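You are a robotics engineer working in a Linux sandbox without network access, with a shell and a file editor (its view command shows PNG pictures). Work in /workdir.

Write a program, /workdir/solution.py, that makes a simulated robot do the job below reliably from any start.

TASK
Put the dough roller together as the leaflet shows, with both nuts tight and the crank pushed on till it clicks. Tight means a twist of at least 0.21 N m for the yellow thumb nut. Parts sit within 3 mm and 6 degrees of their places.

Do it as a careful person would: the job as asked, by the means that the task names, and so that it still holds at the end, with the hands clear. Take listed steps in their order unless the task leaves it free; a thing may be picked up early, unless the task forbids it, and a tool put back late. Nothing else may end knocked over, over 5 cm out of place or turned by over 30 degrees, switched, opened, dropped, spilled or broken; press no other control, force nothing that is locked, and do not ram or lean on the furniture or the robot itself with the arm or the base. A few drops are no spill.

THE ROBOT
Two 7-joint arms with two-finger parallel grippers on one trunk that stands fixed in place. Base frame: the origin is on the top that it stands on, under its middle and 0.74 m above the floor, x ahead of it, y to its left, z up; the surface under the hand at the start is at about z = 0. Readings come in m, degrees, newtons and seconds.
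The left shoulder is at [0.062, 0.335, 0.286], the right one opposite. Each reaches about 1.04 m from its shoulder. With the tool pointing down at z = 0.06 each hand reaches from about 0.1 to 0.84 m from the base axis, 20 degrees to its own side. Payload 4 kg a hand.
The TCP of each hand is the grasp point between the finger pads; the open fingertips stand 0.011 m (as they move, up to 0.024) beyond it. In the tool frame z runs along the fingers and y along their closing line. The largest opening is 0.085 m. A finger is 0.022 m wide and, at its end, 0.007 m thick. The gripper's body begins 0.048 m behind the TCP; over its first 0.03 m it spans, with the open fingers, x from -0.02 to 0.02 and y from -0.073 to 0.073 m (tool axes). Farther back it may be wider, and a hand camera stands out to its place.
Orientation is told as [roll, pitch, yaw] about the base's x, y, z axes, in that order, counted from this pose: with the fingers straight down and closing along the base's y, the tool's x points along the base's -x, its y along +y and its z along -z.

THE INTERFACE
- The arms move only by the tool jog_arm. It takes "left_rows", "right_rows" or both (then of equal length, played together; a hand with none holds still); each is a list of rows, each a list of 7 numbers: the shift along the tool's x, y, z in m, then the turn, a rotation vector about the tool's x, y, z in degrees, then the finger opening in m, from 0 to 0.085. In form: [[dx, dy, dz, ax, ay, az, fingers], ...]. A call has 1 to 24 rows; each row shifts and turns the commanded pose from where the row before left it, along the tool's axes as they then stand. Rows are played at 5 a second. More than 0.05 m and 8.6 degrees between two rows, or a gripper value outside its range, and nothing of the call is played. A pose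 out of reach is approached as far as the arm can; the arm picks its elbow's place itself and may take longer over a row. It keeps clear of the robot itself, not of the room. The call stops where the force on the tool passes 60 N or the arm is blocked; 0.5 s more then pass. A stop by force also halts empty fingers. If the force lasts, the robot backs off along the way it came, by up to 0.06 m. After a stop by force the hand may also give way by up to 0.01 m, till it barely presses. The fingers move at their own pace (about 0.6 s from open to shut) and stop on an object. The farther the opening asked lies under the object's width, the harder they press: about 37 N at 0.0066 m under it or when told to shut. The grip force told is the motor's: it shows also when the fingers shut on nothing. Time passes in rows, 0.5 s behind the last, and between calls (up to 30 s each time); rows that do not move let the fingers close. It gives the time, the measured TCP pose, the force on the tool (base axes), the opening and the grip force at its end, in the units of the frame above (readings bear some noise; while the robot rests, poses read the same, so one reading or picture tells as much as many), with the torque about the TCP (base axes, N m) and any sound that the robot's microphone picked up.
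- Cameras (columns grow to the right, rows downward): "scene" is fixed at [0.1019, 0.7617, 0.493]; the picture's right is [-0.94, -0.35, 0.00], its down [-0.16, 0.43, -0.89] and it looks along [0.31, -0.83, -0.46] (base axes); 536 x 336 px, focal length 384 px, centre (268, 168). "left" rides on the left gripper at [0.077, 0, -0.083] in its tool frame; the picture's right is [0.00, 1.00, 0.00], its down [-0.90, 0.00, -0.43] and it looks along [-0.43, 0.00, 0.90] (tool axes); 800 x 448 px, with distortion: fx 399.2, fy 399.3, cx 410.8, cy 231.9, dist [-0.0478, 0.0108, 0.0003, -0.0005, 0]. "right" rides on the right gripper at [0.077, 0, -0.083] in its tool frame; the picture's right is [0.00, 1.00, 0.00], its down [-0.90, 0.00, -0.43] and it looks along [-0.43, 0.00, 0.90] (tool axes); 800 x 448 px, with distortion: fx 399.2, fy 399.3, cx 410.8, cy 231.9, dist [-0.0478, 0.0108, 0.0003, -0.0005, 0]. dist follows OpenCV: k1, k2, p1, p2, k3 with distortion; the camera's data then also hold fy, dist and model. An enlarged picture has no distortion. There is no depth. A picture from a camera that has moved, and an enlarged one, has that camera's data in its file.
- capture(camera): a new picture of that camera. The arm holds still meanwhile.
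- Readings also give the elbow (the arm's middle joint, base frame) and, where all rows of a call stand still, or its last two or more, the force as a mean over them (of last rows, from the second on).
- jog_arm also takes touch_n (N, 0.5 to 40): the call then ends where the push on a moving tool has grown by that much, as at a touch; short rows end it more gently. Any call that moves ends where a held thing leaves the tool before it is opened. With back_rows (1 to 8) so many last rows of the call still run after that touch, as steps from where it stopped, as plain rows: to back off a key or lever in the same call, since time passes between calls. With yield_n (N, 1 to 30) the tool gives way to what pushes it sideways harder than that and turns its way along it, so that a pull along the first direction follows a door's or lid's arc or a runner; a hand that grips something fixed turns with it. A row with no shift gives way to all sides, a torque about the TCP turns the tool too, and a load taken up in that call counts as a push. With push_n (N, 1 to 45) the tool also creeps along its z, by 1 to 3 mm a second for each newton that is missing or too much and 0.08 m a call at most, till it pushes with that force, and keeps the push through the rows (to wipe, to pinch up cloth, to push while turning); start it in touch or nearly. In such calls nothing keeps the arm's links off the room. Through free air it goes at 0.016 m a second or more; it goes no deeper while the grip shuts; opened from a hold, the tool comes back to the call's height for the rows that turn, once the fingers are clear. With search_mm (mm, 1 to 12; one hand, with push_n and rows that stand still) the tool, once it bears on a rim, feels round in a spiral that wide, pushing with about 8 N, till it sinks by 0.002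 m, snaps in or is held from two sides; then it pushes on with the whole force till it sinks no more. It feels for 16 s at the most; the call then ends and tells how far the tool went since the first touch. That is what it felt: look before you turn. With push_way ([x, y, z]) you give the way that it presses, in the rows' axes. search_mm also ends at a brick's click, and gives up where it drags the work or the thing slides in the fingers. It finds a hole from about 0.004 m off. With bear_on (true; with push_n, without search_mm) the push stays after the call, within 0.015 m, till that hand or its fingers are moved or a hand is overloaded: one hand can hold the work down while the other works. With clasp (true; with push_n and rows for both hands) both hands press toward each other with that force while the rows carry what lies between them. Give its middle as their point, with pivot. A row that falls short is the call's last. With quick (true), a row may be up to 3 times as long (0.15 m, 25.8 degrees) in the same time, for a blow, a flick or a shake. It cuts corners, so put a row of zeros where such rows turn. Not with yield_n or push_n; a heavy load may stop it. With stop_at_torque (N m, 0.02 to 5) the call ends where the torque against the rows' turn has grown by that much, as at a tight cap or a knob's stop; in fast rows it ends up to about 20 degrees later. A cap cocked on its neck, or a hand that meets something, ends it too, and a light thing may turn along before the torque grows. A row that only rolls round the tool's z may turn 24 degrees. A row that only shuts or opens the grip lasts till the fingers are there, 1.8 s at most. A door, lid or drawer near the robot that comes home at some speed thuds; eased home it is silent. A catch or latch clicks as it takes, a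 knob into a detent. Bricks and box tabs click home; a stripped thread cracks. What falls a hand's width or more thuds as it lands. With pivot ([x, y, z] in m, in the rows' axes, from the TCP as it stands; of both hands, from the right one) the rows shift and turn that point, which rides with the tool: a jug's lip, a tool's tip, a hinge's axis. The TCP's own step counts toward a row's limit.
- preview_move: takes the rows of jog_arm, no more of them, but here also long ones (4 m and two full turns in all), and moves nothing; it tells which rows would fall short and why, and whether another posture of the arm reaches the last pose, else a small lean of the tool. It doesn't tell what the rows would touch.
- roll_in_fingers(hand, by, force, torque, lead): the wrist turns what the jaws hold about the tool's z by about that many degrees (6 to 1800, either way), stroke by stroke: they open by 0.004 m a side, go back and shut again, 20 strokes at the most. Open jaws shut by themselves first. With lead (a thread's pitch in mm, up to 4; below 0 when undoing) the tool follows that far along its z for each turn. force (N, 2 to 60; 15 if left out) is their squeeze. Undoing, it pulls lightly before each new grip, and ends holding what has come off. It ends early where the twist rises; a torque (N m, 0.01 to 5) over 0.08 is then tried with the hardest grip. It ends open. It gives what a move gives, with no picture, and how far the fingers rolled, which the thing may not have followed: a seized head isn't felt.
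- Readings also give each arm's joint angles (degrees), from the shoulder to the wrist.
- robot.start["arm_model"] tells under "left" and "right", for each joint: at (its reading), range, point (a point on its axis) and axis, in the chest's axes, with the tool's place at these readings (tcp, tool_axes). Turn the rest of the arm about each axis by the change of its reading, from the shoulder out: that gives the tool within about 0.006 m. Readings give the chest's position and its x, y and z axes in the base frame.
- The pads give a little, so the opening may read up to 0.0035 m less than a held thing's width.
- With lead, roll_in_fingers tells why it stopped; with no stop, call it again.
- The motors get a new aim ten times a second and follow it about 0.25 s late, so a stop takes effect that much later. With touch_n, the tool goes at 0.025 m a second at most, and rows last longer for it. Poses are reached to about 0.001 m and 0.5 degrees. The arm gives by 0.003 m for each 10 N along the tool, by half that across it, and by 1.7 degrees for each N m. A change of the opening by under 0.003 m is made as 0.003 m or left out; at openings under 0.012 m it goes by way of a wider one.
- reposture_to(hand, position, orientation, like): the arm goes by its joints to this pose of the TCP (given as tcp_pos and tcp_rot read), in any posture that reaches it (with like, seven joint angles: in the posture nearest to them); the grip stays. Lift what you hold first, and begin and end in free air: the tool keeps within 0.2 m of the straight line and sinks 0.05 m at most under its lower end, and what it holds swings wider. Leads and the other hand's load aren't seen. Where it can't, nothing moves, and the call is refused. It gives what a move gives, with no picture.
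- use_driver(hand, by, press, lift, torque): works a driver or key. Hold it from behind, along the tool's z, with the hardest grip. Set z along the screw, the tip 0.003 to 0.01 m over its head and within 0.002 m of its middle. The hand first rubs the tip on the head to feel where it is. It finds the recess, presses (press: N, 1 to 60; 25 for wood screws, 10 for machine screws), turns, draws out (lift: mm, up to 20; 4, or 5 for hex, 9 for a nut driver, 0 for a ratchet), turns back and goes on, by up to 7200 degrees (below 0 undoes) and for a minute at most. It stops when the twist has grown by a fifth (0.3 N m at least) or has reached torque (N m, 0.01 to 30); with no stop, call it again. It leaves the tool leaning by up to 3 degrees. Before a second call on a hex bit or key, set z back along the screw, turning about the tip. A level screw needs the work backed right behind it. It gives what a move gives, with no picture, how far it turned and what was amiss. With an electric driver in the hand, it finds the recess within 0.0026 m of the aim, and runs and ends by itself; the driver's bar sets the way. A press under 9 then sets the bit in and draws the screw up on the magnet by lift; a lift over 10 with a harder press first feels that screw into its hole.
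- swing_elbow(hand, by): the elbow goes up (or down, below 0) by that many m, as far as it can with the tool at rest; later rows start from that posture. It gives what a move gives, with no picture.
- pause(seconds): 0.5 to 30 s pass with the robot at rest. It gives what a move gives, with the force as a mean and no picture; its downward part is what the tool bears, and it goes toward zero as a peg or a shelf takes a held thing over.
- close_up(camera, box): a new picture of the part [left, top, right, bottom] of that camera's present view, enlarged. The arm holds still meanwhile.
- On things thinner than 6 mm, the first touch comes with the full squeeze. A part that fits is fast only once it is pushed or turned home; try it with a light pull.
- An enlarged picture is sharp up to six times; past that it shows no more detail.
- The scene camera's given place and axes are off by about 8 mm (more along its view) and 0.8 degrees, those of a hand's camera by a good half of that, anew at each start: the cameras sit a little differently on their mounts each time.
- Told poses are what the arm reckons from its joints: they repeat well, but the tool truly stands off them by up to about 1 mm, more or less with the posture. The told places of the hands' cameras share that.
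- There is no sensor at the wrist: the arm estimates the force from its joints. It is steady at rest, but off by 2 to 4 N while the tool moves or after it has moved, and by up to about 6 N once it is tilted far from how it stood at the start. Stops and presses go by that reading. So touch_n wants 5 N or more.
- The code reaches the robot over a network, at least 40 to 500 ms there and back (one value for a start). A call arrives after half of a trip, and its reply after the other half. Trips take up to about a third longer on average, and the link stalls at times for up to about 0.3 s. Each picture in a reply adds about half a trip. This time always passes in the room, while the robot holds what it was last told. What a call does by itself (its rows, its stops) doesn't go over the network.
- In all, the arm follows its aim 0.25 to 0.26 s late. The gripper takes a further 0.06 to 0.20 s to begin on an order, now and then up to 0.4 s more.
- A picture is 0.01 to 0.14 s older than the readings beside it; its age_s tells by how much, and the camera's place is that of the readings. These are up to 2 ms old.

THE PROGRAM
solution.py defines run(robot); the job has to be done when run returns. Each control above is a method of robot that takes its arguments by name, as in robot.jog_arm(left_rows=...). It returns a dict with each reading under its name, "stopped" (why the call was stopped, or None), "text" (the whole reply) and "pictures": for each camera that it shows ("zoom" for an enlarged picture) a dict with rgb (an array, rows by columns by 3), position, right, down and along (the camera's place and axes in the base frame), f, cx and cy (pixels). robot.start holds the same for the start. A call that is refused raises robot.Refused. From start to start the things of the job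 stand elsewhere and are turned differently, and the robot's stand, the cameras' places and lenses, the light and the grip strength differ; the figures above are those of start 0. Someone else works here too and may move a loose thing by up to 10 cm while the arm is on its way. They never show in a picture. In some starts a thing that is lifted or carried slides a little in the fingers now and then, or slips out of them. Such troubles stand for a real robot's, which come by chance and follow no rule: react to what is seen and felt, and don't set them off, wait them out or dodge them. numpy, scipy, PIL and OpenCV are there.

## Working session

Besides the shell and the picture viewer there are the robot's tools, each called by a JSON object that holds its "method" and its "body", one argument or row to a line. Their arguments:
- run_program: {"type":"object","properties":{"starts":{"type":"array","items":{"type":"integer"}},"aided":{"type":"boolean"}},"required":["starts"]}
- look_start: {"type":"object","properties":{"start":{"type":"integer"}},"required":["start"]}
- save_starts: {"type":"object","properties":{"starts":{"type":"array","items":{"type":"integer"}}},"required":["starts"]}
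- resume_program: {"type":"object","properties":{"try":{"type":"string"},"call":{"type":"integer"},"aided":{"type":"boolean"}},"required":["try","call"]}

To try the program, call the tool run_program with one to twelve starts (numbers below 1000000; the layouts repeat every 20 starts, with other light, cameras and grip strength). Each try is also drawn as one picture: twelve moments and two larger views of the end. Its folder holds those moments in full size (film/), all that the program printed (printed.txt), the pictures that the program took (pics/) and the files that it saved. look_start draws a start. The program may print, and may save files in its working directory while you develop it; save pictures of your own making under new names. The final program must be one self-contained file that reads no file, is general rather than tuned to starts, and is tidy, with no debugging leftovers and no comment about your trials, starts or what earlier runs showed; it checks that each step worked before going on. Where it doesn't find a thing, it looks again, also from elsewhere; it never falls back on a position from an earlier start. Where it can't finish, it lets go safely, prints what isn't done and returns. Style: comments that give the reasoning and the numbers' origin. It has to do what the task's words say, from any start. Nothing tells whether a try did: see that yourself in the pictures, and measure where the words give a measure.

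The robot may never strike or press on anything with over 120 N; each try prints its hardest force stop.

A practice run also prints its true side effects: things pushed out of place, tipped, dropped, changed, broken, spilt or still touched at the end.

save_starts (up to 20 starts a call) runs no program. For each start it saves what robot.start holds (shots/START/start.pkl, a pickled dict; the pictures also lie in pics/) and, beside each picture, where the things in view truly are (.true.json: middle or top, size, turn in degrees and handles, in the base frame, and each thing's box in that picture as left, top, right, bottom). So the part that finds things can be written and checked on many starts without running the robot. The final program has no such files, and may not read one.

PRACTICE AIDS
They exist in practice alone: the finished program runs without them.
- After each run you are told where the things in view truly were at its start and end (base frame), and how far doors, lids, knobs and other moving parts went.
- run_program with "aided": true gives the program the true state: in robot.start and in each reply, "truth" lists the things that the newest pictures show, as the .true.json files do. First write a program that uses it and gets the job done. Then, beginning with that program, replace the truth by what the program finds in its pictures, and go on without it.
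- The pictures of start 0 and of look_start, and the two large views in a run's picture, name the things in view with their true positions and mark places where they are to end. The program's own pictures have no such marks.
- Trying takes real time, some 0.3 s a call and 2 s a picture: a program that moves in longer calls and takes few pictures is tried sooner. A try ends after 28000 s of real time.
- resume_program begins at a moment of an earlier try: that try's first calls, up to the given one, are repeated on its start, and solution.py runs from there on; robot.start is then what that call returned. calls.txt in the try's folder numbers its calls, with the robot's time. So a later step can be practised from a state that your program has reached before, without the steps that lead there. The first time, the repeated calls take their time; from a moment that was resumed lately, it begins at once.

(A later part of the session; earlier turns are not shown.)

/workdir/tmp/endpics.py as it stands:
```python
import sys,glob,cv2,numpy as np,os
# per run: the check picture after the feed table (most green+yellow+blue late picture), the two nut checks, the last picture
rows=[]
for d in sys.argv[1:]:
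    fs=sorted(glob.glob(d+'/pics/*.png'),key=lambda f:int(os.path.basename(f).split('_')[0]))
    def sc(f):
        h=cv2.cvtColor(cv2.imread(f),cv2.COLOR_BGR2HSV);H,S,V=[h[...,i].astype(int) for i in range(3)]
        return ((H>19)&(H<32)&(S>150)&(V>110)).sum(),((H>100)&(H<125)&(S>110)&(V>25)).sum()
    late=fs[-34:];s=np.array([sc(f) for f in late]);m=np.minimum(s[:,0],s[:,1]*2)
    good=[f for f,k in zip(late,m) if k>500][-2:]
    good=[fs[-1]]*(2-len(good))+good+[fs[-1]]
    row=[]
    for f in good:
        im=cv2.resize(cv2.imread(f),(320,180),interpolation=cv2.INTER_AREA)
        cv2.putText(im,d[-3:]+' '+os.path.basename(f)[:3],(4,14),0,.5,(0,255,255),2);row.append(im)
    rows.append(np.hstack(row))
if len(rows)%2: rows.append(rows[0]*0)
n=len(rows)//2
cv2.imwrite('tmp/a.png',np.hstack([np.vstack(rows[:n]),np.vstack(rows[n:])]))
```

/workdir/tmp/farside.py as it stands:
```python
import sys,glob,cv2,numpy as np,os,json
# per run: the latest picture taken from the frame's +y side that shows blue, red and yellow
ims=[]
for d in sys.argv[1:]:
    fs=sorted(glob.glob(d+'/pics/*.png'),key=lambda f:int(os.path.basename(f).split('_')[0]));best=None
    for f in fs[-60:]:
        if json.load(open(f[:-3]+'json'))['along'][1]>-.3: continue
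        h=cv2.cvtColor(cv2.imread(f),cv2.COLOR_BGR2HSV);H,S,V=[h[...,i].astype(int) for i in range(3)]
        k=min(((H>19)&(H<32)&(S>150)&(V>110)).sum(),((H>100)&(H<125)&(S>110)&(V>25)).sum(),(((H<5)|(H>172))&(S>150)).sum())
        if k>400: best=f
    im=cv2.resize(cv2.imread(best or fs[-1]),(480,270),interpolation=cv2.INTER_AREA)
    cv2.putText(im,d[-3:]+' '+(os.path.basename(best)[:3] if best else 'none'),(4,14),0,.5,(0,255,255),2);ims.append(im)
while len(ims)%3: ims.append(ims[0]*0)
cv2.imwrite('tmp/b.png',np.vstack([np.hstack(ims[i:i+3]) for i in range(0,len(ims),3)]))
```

{"method": "run_program", "body": {
  "starts": [527,530,531,532,533,534,535,536,537,538,539]
}}

```text
start 527: the program ran to its end; ended at 1949 s after 759 calls; force stops 0; side effects: none; picture: runs/044_start527/film.png
truly, at the start (base frame, m): white bearing block middle [0.381, 0.163, 0.013], turned 21.0 degrees; white bearing block middle [0.134, 0.09, 0.013], turned 21.0 degrees; red bearing block middle [0.444, 0.295, 0.021], turned 96.0 degrees; red bearing block middle [0.063, 0.103, 0.021], turned 117.0 degrees; blue bearing block middle [0.063, 0.228, 0.015], turned -173.0 degrees; blue bearing block middle [0.122, -0.027, 0.015], turned -107.0 degrees; steel roller middle [0.257, 0.346, 0.034], turned -21.0 degrees; wooden roller middle [0.337, 0.331, 0.034], turned -21.0 degrees; top plate middle [0.278, -0.203, 0.015], turned 83.0 degrees; feed table middle [0.241, -0.055, 0.013], turned 178.0 degrees; crank middle [0.425, -0.248, 0.012], turned -17.0 degrees; yellow thumb nut middle [-0.009, -0.214, 0.009], turned -163.0 degrees; yellow thumb nut middle [0.138, -0.226, 0.009], turned 79.0 degrees; leaflet middle [0.597, 0.058, 0.133], turned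 -92.0 degrees; roller rest middle [0.3, 0.346, 0.018], turned -111.0 degrees; dough roller frame middle [0.265, 0.11, 0.084], turned -90.0 degrees
truly, at the end (base frame, m): white bearing block middle [0.286, 0.035, 0.063], turned 90.0 degrees; white bearing block middle [0.285, 0.186, 0.063], turned -90.0 degrees; red bearing block middle [0.285, 0.186, 0.098], turned 90.0 degrees; red bearing block middle [0.286, 0.036, 0.098], turned 90.0 degrees; blue bearing block middle [0.285, 0.034, 0.134], turned -90.0 degrees; steel roller middle [0.285, 0.095, 0.076], turned -180.0 degrees; wooden roller middle [0.285, 0.11, 0.119], turned 3.0 degrees; top plate middle [0.284, 0.11, 0.164], turned 90.0 degrees; feed table middle [0.223, 0.11, 0.103], turned -90.0 degrees; crank middle [0.284, -0.029, 0.051], turned 180.0 degrees; yellow thumb nut middle [0.263, 0.185, 0.166], turned -64.0 degrees; yellow thumb nut middle [0.307, 0.035, 0.166], turned 174.0 degrees; roller rest middle [0.3, 0.346, 0.018], turned -111.0 degrees
Trouble: the right hand stopped short: stopped in row 7 (right hand): the held thing left the tool; the commanded pose is now the measured one.
Trouble: the left hand stopped short: stopped in row 7 (left hand): the held thing left the tool; the commanded pose is now the measured one.
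Trouble: the left arm stopped on its way: stopped (left hand): the held thing left the tool; the commanded pose is now the measured one.
The dough roller is put together.

start 530: the program ran to its end; ended at 1568 s after 564 calls; force stops 0; side effects: none; picture: runs/044_start530/film.png
truly, at the start (base frame, m): white bearing block middle [0.301, 0.326, 0.013], turned -163.0 degrees; white bearing block middle [0.452, 0.164, 0.013], turned -41.0 degrees; red bearing block middle [0.18, 0.398, 0.021], turned -21.0 degrees; red bearing block middle [0.288, -0.169, 0.021], turned -37.0 degrees; blue bearing block middle [0.207, 0.336, 0.015], turned 91.0 degrees; blue bearing block middle [0.526, -0.161, 0.015], turned 23.0 degrees; steel roller middle [0.404, 0.432, 0.034], turned -7.0 degrees; wooden roller middle [0.485, 0.437, 0.034], turned -7.0 degrees; top plate middle [0.269, -0.029, 0.015], turned 12.0 degrees; feed table middle [0.441, -0.066, 0.013], turned -79.0 degrees; crank middle [0.376, -0.223, 0.012], turned -4.0 degrees; yellow thumb nut middle [0.147, -0.178, 0.009], turned 121.0 degrees; yellow thumb nut middle [0.426, -0.335, 0.009], turned -63.0 degrees; roller rest middle [0.445, 0.442, 0.018], turned -97.0 degrees; dough roller frame middle [0.315, 0.16, 0.084], turned -90.0 degrees; leaflet middle [0.62, 0.107, 0.133], turned -85.0 degrees
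truly, at the end (base frame, m): white bearing block middle [0.335, 0.085, 0.063], turned 90.0 degrees; white bearing block middle [0.335, 0.236, 0.063], turned 90.0 degrees; red bearing block middle [0.335, 0.085, 0.098], turned -90.0 degrees; red bearing block middle [0.335, 0.236, 0.098], turned 90.0 degrees; blue bearing block middle [0.335, 0.085, 0.134], turned 91.0 degrees; steel roller middle [0.334, 0.146, 0.076], turned 180.0 degrees; wooden roller middle [0.335, 0.16, 0.119], turned 3.0 degrees; top plate middle [0.334, 0.16, 0.165], turned 90.0 degrees; feed table middle [0.273, 0.161, 0.103], turned -90.0 degrees; crank middle [0.333, 0.022, 0.051], turned 179.0 degrees; yellow thumb nut middle [0.313, 0.235, 0.166], turned 82.0 degrees; yellow thumb nut middle [0.356, 0.085, 0.166], turned -80.0 degrees; roller rest middle [0.445, 0.442, 0.018], turned -97.0 degrees
Trouble: the left arm stopped on its way: stopped (left hand): the held thing left the tool; the commanded pose is now the measured one.
Trouble: the right hand stopped short: stopped in row 6 (right hand): the held thing left the tool; the commanded pose is now the measured one.
The dough roller is put together.

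start 531: the program ran to its end; ended at 1514 s after 587 calls; force stops 0; side effects: none; picture: runs/044_start531/film.png
truly, at the start (base frame, m): white bearing block middle [0.08, 0.226, 0.013], turned 62.0 degrees; white bearing block middle [0.447, -0.004, 0.013], turned -111.0 degrees; red bearing block middle [0.244, 0.189, 0.021], turned 158.0 degrees; red bearing block middle [0.181, -0.289, 0.021], turned 166.0 degrees; blue bearing block middle [0.089, 0.047, 0.015], turned 64.0 degrees; blue bearing block middle [0.039, -0.195, 0.015], turned -164.0 degrees; steel roller middle [0.325, 0.196, 0.034], turned 2.0 degrees; wooden roller middle [0.404, 0.213, 0.034], turned 2.0 degrees; top plate middle [0.317, -0.358, 0.015], turned -93.0 degrees; feed table middle [0.426, -0.204, 0.013], turned -88.0 degrees; crank middle [0.464, -0.454, 0.012], turned -36.0 degrees; yellow thumb nut middle [0.101, -0.544, 0.009], turned -50.0 degrees; yellow thumb nut middle [0.394, -0.304, 0.009], turned -88.0 degrees; roller rest middle [0.364, 0.212, 0.018], turned -88.0 degrees; dough roller frame middle [0.265, -0.09, 0.084], turned -90.0 degrees; leaflet middle [0.591, -0.096, 0.133], turned -90.0 degrees
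truly, at the end (base frame, m): white bearing block middle [0.286, -0.165, 0.063], turned 90.0 degrees; white bearing block middle [0.285, -0.014, 0.063], turned -90.0 degrees; red bearing block middle [0.285, -0.014, 0.098], turned 90.0 degrees; red bearing block middle [0.285, -0.166, 0.098], turned -90.0 degrees; blue bearing block middle [0.285, -0.165, 0.134], turned -90.0 degrees; steel roller middle [0.285, -0.105, 0.076], turned -180.0 degrees; wooden roller middle [0.286, -0.091, 0.119], turned 176.0 degrees; top plate middle [0.285, -0.091, 0.165], turned -90.0 degrees; feed table middle [0.222, -0.091, 0.103], turned -90.0 degrees; crank middle [0.285, -0.229, 0.051], turned 180.0 degrees; yellow thumb nut middle [0.306, -0.165, 0.166], turned -62.0 degrees; yellow thumb nut middle [0.263, -0.015, 0.166], turned -113.0 degrees
The dough roller is put together.

start 532: the program ran to its end; ended at 1638 s after 538 calls; force stops 0; side effects: none; picture: runs/044_start532/film.png
truly, at the start (base frame, m): white bearing block middle [0.245, 0.151, 0.013], turned -29.0 degrees; white bearing block middle [0.448, -0.459, 0.013], turned -14.0 degrees; red bearing block middle [0.23, 0.377, 0.021], turned 26.0 degrees; red bearing block middle [0.238, -0.229, 0.021], turned -109.0 degrees; blue bearing block middle [0.187, -0.091, 0.015], turned -125.0 degrees; blue bearing block middle [0.294, -0.228, 0.015], turned 16.0 degrees; steel roller middle [0.379, 0.229, 0.034], turned 11.0 degrees; wooden roller middle [0.455, 0.259, 0.034], turned 11.0 degrees; top plate middle [0.249, -0.441, 0.015], turned -159.0 degrees; feed table middle [0.461, -0.225, 0.013], turned -138.0 degrees; crank middle [0.533, -0.369, 0.012], turned -1.0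 degrees; yellow thumb nut middle [0.103, -0.146, 0.009], turned -149.0 degrees; yellow thumb nut middle [0.313, -0.319, 0.009], turned 164.0 degrees; leaflet middle [0.647, -0.053, 0.133], turned -91.0 degrees; roller rest middle [0.416, 0.251, 0.018], turned -79.0 degrees; dough roller frame middle [0.315, -0.04, 0.084], turned -90.0 degrees
truly, at the end (base frame, m): white bearing block middle [0.336, -0.115, 0.063], turned -90.0 degrees; white bearing block middle [0.335, 0.036, 0.063], turned 90.0 degrees; red bearing block middle [0.335, -0.115, 0.098], turned 90.0 degrees; red bearing block middle [0.335, 0.036, 0.098], turned -90.0 degrees; blue bearing block middle [0.335, -0.115, 0.134], turned 90.0 degrees; steel roller middle [0.335, -0.055, 0.076], turned -180.0 degrees; wooden roller middle [0.335, -0.04, 0.119], turned 176.0 degrees; top plate middle [0.335, -0.039, 0.165], turned 90.0 degrees; feed table middle [0.273, -0.039, 0.103], turned -90.0 degrees; crank middle [0.335, -0.179, 0.051], turned 179.0 degrees; yellow thumb nut middle [0.313, 0.035, 0.166], turned -147.0 degrees; yellow thumb nut middle [0.357, -0.115, 0.166], turned 144.0 degrees
The dough roller is put together.

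start 533: the program ran to its end; ended at 1442 s after 522 calls; force stops 0; side effects: none; picture: runs/044_start533/film.png
truly, at the start (base frame, m): white bearing block middle [0.542, 0.28, 0.013], turned 12.0 degrees; white bearing block middle [0.129, 0.101, 0.013], turned -33.0 degrees; red bearing block middle [0.424, 0.235, 0.021], turned -4.0 degrees; red bearing block middle [0.185, 0.087, 0.021], turned -75.0 degrees; blue bearing block middle [0.207, 0.377, 0.015], turned -127.0 degrees; blue bearing block middle [0.138, -0.25, 0.015], turned 153.0 degrees; steel roller middle [0.356, 0.355, 0.034], turned -3.0 degrees; wooden roller middle [0.437, 0.366, 0.034], turned -3.0 degrees; top plate middle [0.191, -0.096, 0.015], turned -164.0 degrees; feed table middle [0.491, -0.278, 0.013], turned -67.0 degrees; crank middle [0.383, -0.103, 0.012], turned 18.0 degrees; yellow thumb nut middle [0.269, -0.224, 0.009], turned 80.0 degrees; yellow thumb nut middle [0.386, -0.192, 0.009], turned 114.0 degrees; roller rest middle [0.397, 0.368, 0.018], turned -93.0 degrees; dough roller frame middle [0.315, 0.11, 0.084], turned -90.0 degrees; leaflet middle [0.645, 0.021, 0.133], turned -89.0 degrees
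truly, at the end (base frame, m): white bearing block middle [0.335, 0.186, 0.063], turned 90.0 degrees; white bearing block middle [0.335, 0.035, 0.063], turned -89.0 degrees; red bearing block middle [0.335, 0.186, 0.098], turned 90.0 degrees; red bearing block middle [0.335, 0.036, 0.098], turned -89.0 degrees; blue bearing block middle [0.335, 0.035, 0.134], turned 90.0 degrees; steel roller middle [0.335, 0.095, 0.076], turned -180.0 degrees; wooden roller middle [0.335, 0.111, 0.119], turned 3.0 degrees; top plate middle [0.334, 0.11, 0.165], turned -90.0 degrees; feed table middle [0.272, 0.111, 0.103], turned -90.0 degrees; crank middle [0.335, -0.029, 0.051], turned 179.0 degrees; yellow thumb nut middle [0.313, 0.185, 0.166], turned 55.0 degrees; yellow thumb nut middle [0.356, 0.035, 0.166], turned 97.0 degrees; roller rest middle [0.397, 0.368, 0.018], turned -93.0 degrees
The dough roller is put together.

start 534: the program ran to its end; ended at 1367 s after 524 calls; force stops 0; side effects: none; picture: runs/044_start534/film.png
truly, at the start (base frame, m): white bearing block middle [0.548, 0.147, 0.013], turned -112.0 degrees; white bearing block middle [0.471, -0.058, 0.013], turned 50.0 degrees; red bearing block middle [0.196, 0.007, 0.021], turned 143.0 degrees; red bearing block middle [0.354, -0.219, 0.021], turned 126.0 degrees; blue bearing block middle [0.084, 0.072, 0.015], turned 132.0 degrees; blue bearing block middle [0.22, -0.187, 0.015], turned -19.0 degrees; steel roller middle [0.273, 0.223, 0.034], turned 23.0 degrees; wooden roller middle [0.341, 0.268, 0.034], turned 23.0 degrees; top plate middle [0.028, -0.163, 0.015], turned 104.0 degrees; feed table middle [0.46, -0.219, 0.013], turned -72.0 degrees; crank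 middle [0.478, -0.395, 0.012], turned -21.0 degrees; yellow thumb nut middle [0.288, -0.309, 0.009], turned -47.0 degrees; yellow thumb nut middle [0.337, -0.44, 0.009], turned 15.0 degrees; leaflet middle [0.628, -0.102, 0.133], turned -89.0 degrees; dough roller frame middle [0.315, -0.04, 0.084], turned -90.0 degrees; roller rest middle [0.304, 0.252, 0.018], turned -67.0 degrees
truly, at the end (base frame, m): white bearing block middle [0.335, -0.114, 0.063], turned -90.0 degrees; white bearing block middle [0.335, 0.036, 0.063], turned 90.0 degrees; red bearing block middle [0.335, 0.036, 0.098], turned 90.0 degrees; red bearing block middle [0.335, -0.115, 0.098], turned 90.0 degrees; blue bearing block middle [0.335, -0.115, 0.134], turned 90.0 degrees; steel roller middle [0.334, -0.055, 0.076], turned 180.0 degrees; wooden roller middle [0.335, -0.04, 0.119], turned 3.0 degrees; top plate middle [0.336, -0.04, 0.165], turned 90.0 degrees; feed table middle [0.273, -0.04, 0.103], turned -90.0 degrees; crank middle [0.334, -0.179, 0.051], turned 179.0 degrees; yellow thumb nut middle [0.357, -0.115, 0.166], turned -38.0 degrees; yellow thumb nut middle [0.314, 0.035, 0.166], turned 2.0 degrees; roller rest middle [0.304, 0.252, 0.018], turned -67.0 degrees
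The dough roller is put together.

start 535: the program ran to its end; ended at 1660 s after 603 calls; force stops 0; side effects: none; picture: runs/044_start535/film.png
truly, at the start (base frame, m): white bearing block middle [0.247, 0.387, 0.013], turned 134.0 degrees; white bearing block middle [0.129, -0.104, 0.013], turned 173.0 degrees; red bearing block middle [0.177, 0.447, 0.021], turned 176.0 degrees; red bearing block middle [0.064, -0.156, 0.021], turned 41.0 degrees; blue bearing block middle [0.098, 0.182, 0.015], turned -40.0 degrees; blue bearing block middle [0.482, -0.351, 0.015], turned 81.0 degrees; steel roller middle [0.338, 0.378, 0.034], turned 2.0 degrees; wooden roller middle [0.418, 0.396, 0.034], turned 2.0 degrees; top plate middle [0.329, -0.099, 0.015], turned -92.0 degrees; feed table middle [0.426, 0.058, 0.013], turned -82.0 degrees; crank middle [0.418, -0.195, 0.012], turned -3.0 degrees; yellow thumb nut middle [0.106, 0.01, 0.009], turned -16.0 degrees; yellow thumb nut middle [0.449, -0.105, 0.009], turned -176.0 degrees; dough roller frame middle [0.265, 0.11, 0.084], turned -90.0 degrees; roller rest middle [0.378, 0.394, 0.018], turned -88.0 degrees; leaflet middle [0.594, 0.11, 0.133], turned -90.0 degrees
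truly, at the end (base frame, m): white bearing block middle [0.286, 0.035, 0.063], turned -90.0 degrees; red bearing block middle [0.285, 0.035, 0.098], turned 90.0 degrees; blue bearing block middle [0.285, 0.035, 0.134], turned -90.0 degrees; steel roller middle [0.285, 0.094, 0.076], turned -180.0 degrees; wooden roller middle [0.286, 0.109, 0.119], turned 176.0 degrees; top plate middle [0.285, 0.109, 0.165], turned -90.0 degrees; feed table middle [0.222, 0.11, 0.103], turned -90.0 degrees; crank middle [0.285, -0.03, 0.051], turned 178.0 degrees; yellow thumb nut middle [0.306, 0.035, 0.166], turned -43.0 degrees; yellow thumb nut middle [0.263, 0.185, 0.166], turned 165.0 degrees; roller rest middle [0.378, 0.394, 0.018], turned -88.0 degrees
Trouble: the left hand stopped short: stopped in row 6 (left hand): the held thing left the tool; the commanded pose is now the measured one.
Trouble: the thumb nut lies otherwise than it seemed.
The dough roller is put together.

start 536: the program ran to its end; ended at 1431 s after 510 calls; force stops 0; side effects: none; picture: runs/044_start536/film.png
truly, at the start (base frame, m): white bearing block middle [0.483, 0.065, 0.013], turned 6.0 degrees; white bearing block middle [0.234, -0.106, 0.013], turned -157.0 degrees; red bearing block middle [0.19, 0.238, 0.021], turned -137.0 degrees; red bearing block middle [0.15, 0.129, 0.021], turned -41.0 degrees; blue bearing block middle [0.291, 0.514, 0.015], turned -47.0 degrees; blue bearing block middle [0.458, -0.367, 0.015], turned 84.0 degrees; steel roller middle [0.369, 0.375, 0.034], turned -1.0 degrees; wooden roller middle [0.449, 0.389, 0.034], turned -1.0 degrees; top plate middle [0.417, -0.107, 0.015], turned -169.0 degrees; feed table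 middle [0.245, -0.324, 0.013], turned 10.0 degrees; crank middle [0.4, -0.238, 0.012], turned -34.0 degrees; yellow thumb nut middle [0.137, -0.144, 0.009], turned 56.0 degrees; yellow thumb nut middle [0.406, -0.016, 0.009], turned -17.0 degrees; roller rest middle [0.409, 0.389, 0.018], turned -91.0 degrees; dough roller frame middle [0.315, 0.11, 0.084], turned -90.0 degrees; leaflet middle [0.639, 0.119, 0.133], turned -93.0 degrees
truly, at the end (base frame, m): white bearing block middle [0.336, 0.035, 0.063], turned 91.0 degrees; white bearing block middle [0.335, 0.186, 0.063], turned -90.0 degrees; red bearing block middle [0.336, 0.035, 0.098], turned 90.0 degrees; red bearing block middle [0.335, 0.186, 0.098], turned -90.0 degrees; blue bearing block middle [0.335, 0.035, 0.134], turned 91.0 degrees; steel roller middle [0.335, 0.095, 0.076], turned -180.0 degrees; wooden roller middle [0.335, 0.11, 0.119], turned 176.0 degrees; top plate middle [0.334, 0.11, 0.165], turned -90.0 degrees; feed table middle [0.273, 0.111, 0.103], turned -90.0 degrees; crank middle [0.335, -0.029, 0.051], turned 179.0 degrees; yellow thumb nut middle [0.313, 0.185, 0.166], turned 34.0 degrees; yellow thumb nut middle [0.357, 0.035, 0.166], turned -29.0 degrees; roller rest middle [0.409, 0.389, 0.018], turned -91.0 degrees
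The dough roller is put together.

start 537: the program ran to its end; ended at 1984 s after 678 calls; force stops 0; side effects: none; picture: runs/044_start537/film.png
truly, at the start (base frame, m): white bearing block middle [0.357, -0.073, 0.013], turned -34.0 degrees; white bearing block middle [0.123, 0.229, 0.013], turned -28.0 degrees; red bearing block middle [0.121, 0.098, 0.021], turned -24.0 degrees; blue bearing block middle [0.023, 0.163, 0.015], turned -19.0 degrees; blue bearing block middle [0.115, 0.022, 0.015], turned 164.0 degrees; steel roller middle [0.273, 0.35, 0.034], turned -26.0 degrees; wooden roller middle [0.352, 0.328, 0.034], turned -26.0 degrees; top plate middle [0.165, -0.166, 0.015], turned 158.0 degrees; feed table middle [0.423, 0.129, 0.013], turned 100.0 degrees; crank middle [0.385, -0.245, 0.012], turned -8.0 degrees; yellow thumb nut middle [0.31, -0.178, 0.009], turned -87.0 degrees; yellow thumb nut middle [0.239, -0.3, 0.009], turned 53.0 degrees; leaflet middle [0.59, 0.109, 0.133], turned -89.0 degrees; roller rest middle [0.316, 0.346, 0.018], turned -116.0 degrees; dough roller frame middle [0.265, 0.11, 0.084], turned -90.0 degrees
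truly, at the end (base frame, m): white bearing block middle [0.285, 0.186, 0.063], turned -90.0 degrees; white bearing block middle [0.286, 0.035, 0.063], turned -90.0 degrees; red bearing block middle [0.285, 0.034, 0.098], turned -90.0 degrees; red bearing block middle [0.285, 0.186, 0.098], turned 90.0 degrees; blue bearing block middle [0.285, 0.035, 0.134], turned -90.0 degrees; steel roller middle [0.285, 0.095, 0.076], turned -180.0 degrees; wooden roller middle [0.285, 0.11, 0.119], turned 176.0 degrees; top plate middle [0.285, 0.11, 0.165], turned 90.0 degrees; feed table middle [0.223, 0.11, 0.103], turned -90.0 degrees; crank middle [0.285, -0.029, 0.051], turned 179.0 degrees; yellow thumb nut middle [0.264, 0.185, 0.166], turned -103.0 degrees; yellow thumb nut middle [0.307, 0.035, 0.166], turned 41.0 degrees; roller rest middle [0.315, 0.346, 0.018], turned -117.0 degrees
Trouble: the right hand stopped short: stopped in row 7 (right hand): the held thing left the tool; the commanded pose is now the measured one.
Trouble: the right arm stopped on its way: stopped (right hand): the held thing left the tool; the commanded pose is now the measured one.
Trouble: reposture_to was refused: it found no way there; nothing moved.
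The dough roller is put together.

start 538: the program ran to its end; ended at 1503 s after 543 calls; force stops 0; side effects: none; picture: runs/044_start538/film.png
truly, at the start (base frame, m): white bearing block middle [0.164, 0.137, 0.013], turned 100.0 degrees; white bearing block middle [0.472, 0.044, 0.013], turned 110.0 degrees; red bearing block middle [0.516, 0.388, 0.021], turned -19.0 degrees; red bearing block middle [0.23, -0.292, 0.021], turned 102.0 degrees; blue bearing block middle [0.611, -0.196, 0.015], turned -78.0 degrees; steel roller middle [0.3, 0.32, 0.034], turned 11.0 degrees; wooden roller middle [0.376, 0.35, 0.034], turned 11.0 degrees; top plate middle [0.153, -0.172, 0.015], turned -10.0 degrees; feed table middle [0.401, -0.134, 0.013], turned -58.0 degrees; crank middle [0.475, -0.277, 0.012], turned 13.0 degrees; yellow thumb nut middle [0.472, -0.36, 0.009], turned -158.0 degrees; yellow thumb nut middle [0.143, 0.045, 0.009], turned -47.0 degrees; roller rest middle [0.336, 0.342, 0.018], turned -80.0 degrees; leaflet middle [0.636, 0.066, 0.133], turned -86.0 degrees; dough roller frame middle [0.315, 0.06, 0.084], turned -90.0 degrees
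truly, at the end (base frame, m): white bearing block middle [0.334, -0.015, 0.063], turned -90.0 degrees; red bearing block middle [0.335, -0.015, 0.098], turned -91.0 degrees; blue bearing block middle [0.335, -0.014, 0.134], turned -90.0 degrees; steel roller middle [0.334, 0.045, 0.076], turned 180.0 degrees; wooden roller middle [0.334, 0.06, 0.119], turned 176.0 degrees; top plate middle [0.335, 0.061, 0.165], turned 90.0 degrees; feed table middle [0.272, 0.061, 0.103], turned -90.0 degrees; crank middle [0.333, -0.08, 0.051], turned 177.0 degrees; yellow thumb nut middle [0.357, -0.015, 0.166], turned -168.0 degrees; roller rest middle [0.337, 0.342, 0.018], turned -80.0 degrees
The dough roller is put together.

start 539: the program ran to its end; ended at 1506 s after 532 calls; force stops 0; side effects: none; picture: runs/044_start539/film.png
truly, at the start (base frame, m): white bearing block middle [0.232, 0.204, 0.013], turned 104.0 degrees; white bearing block middle [0.482, 0.212, 0.013], turned 172.0 degrees; red bearing block middle [0.142, 0.227, 0.021], turned -175.0 degrees; red bearing block middle [0.379, -0.269, 0.021], turned 169.0 degrees; blue bearing block middle [0.234, 0.266, 0.015], turned 8.0 degrees; steel roller middle [0.377, 0.361, 0.034], turned -22.0 degrees; wooden roller middle [0.457, 0.344, 0.034], turned -22.0 degrees; top plate middle [0.228, -0.196, 0.015], turned -11.0 degrees; feed table middle [0.413, -0.155, 0.013], turned -107.0 degrees; crank middle [0.597, -0.214, 0.012], turned 35.0 degrees; yellow thumb nut middle [0.284, -0.078, 0.009], turned 111.0 degrees; yellow thumb nut middle [0.595, -0.335, 0.009], turned -13.0 degrees; leaflet middle [0.645, 0.063, 0.133], turned -90.0 degrees; dough roller frame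 middle [0.315, 0.06, 0.084], turned -90.0 degrees; roller rest middle [0.42, 0.36, 0.018], turned -112.0 degrees
truly, at the end (base frame, m): white bearing block middle [0.336, -0.015, 0.063], turned 91.0 degrees; white bearing block middle [0.334, 0.136, 0.063], turned -90.0 degrees; red bearing block middle [0.335, -0.015, 0.098], turned 91.0 degrees; red bearing block middle [0.335, 0.136, 0.098], turned -90.0 degrees; blue bearing block middle [0.335, -0.015, 0.134], turned -90.0 degrees; blue bearing block middle [0.334, 0.136, 0.134], turned 90.0 degrees; steel roller middle [0.335, 0.045, 0.076], turned -180.0 degrees; wooden roller middle [0.336, 0.06, 0.119], turned 3.0 degrees; top plate middle [0.335, 0.06, 0.165], turned 90.0 degrees; feed table middle [0.273, 0.06, 0.103], turned -90.0 degrees; crank middle [0.334, -0.079, 0.051], turned -180.0 degrees; yellow thumb nut middle [0.357, -0.015, 0.166], turned 94.0 degrees; yellow thumb nut middle [0.313, 0.135, 0.166], turned -33.0 degrees; roller rest middle [0.42, 0.36, 0.018], turned -112.0 degrees
The dough roller is put together.
```

```bash
cd /workdir; python3 tmp/endpics.py runs/044_*; python3 tmp/farside.py runs/044_start{527,530,531,532,533,534,535,536,537,538,539}; ls runs/044_start530; cmp solution.py bak/final_044.py && echo same
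```

```text
calls.txt
film
film.png
pics
printed.txt
solution.py
same
```

View /workdir/tmp/b.png

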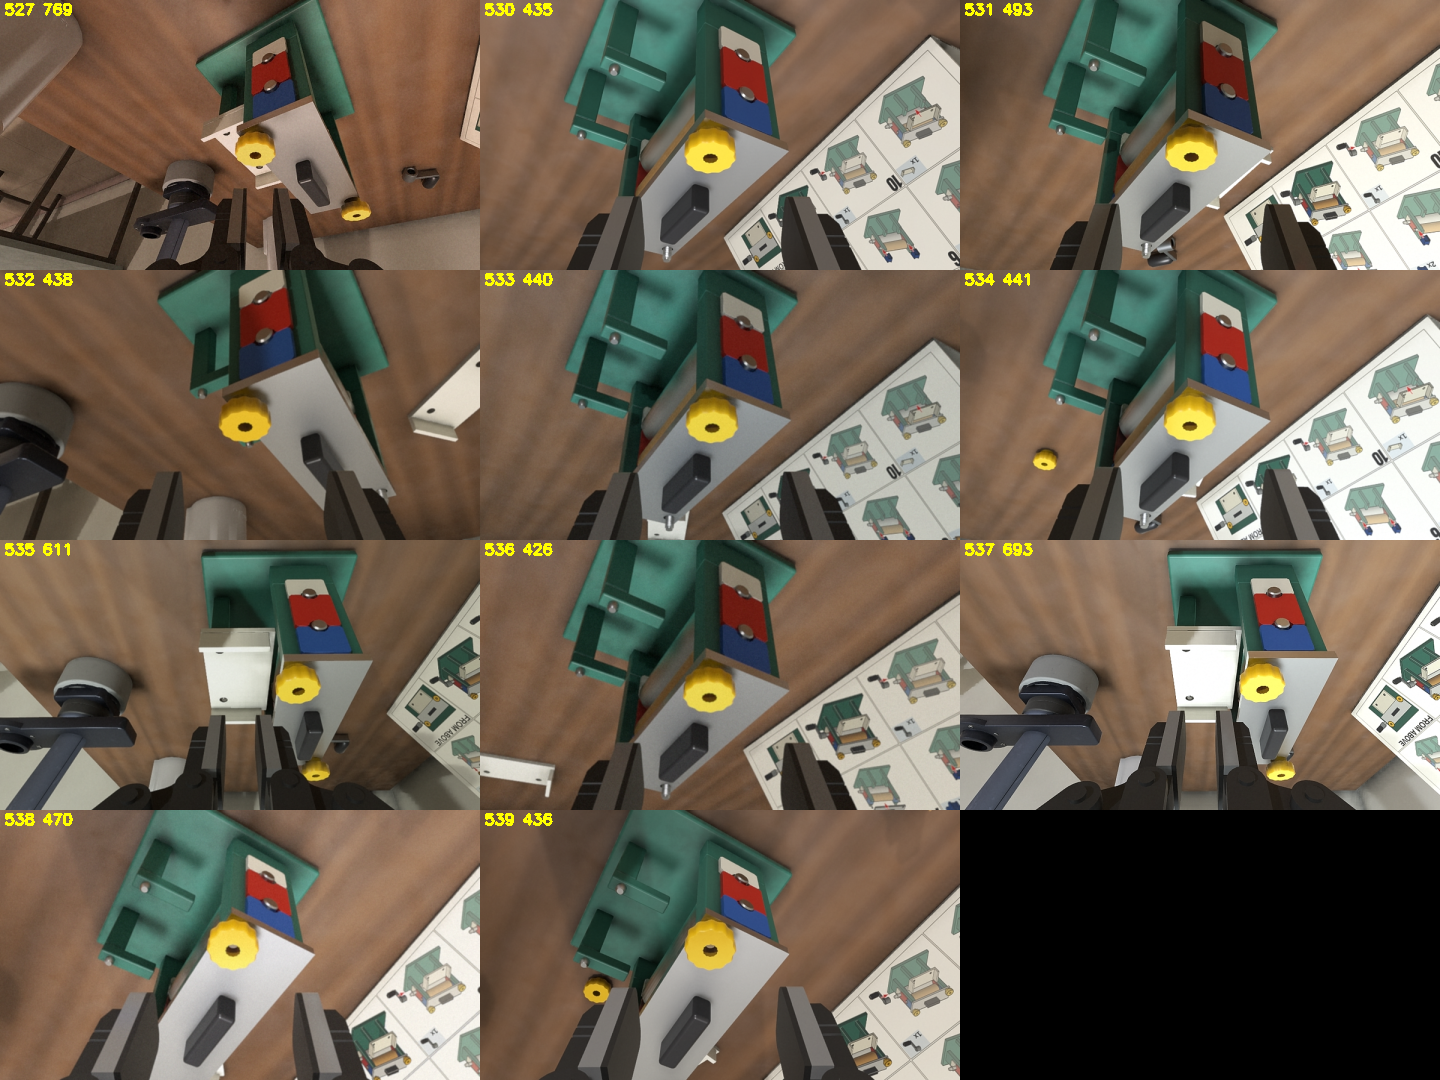

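View /workdir/tmp/a.png

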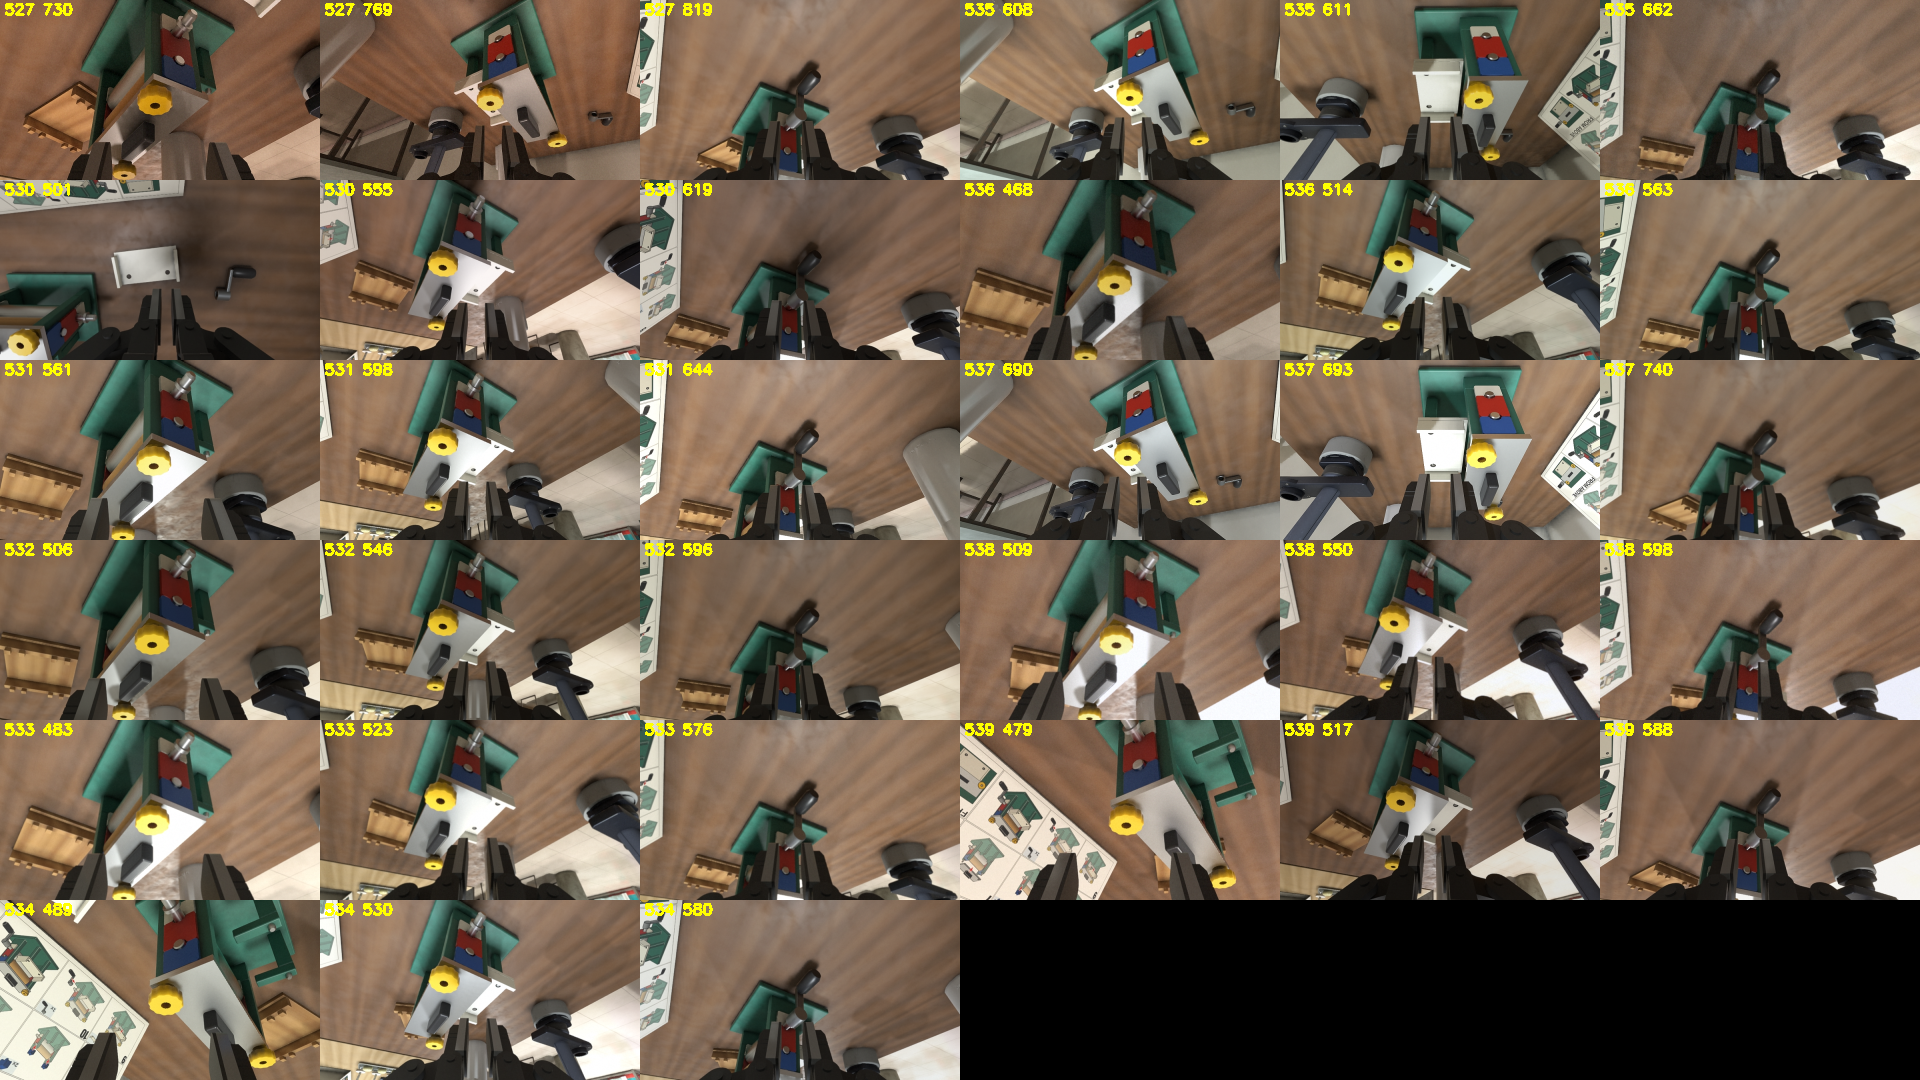

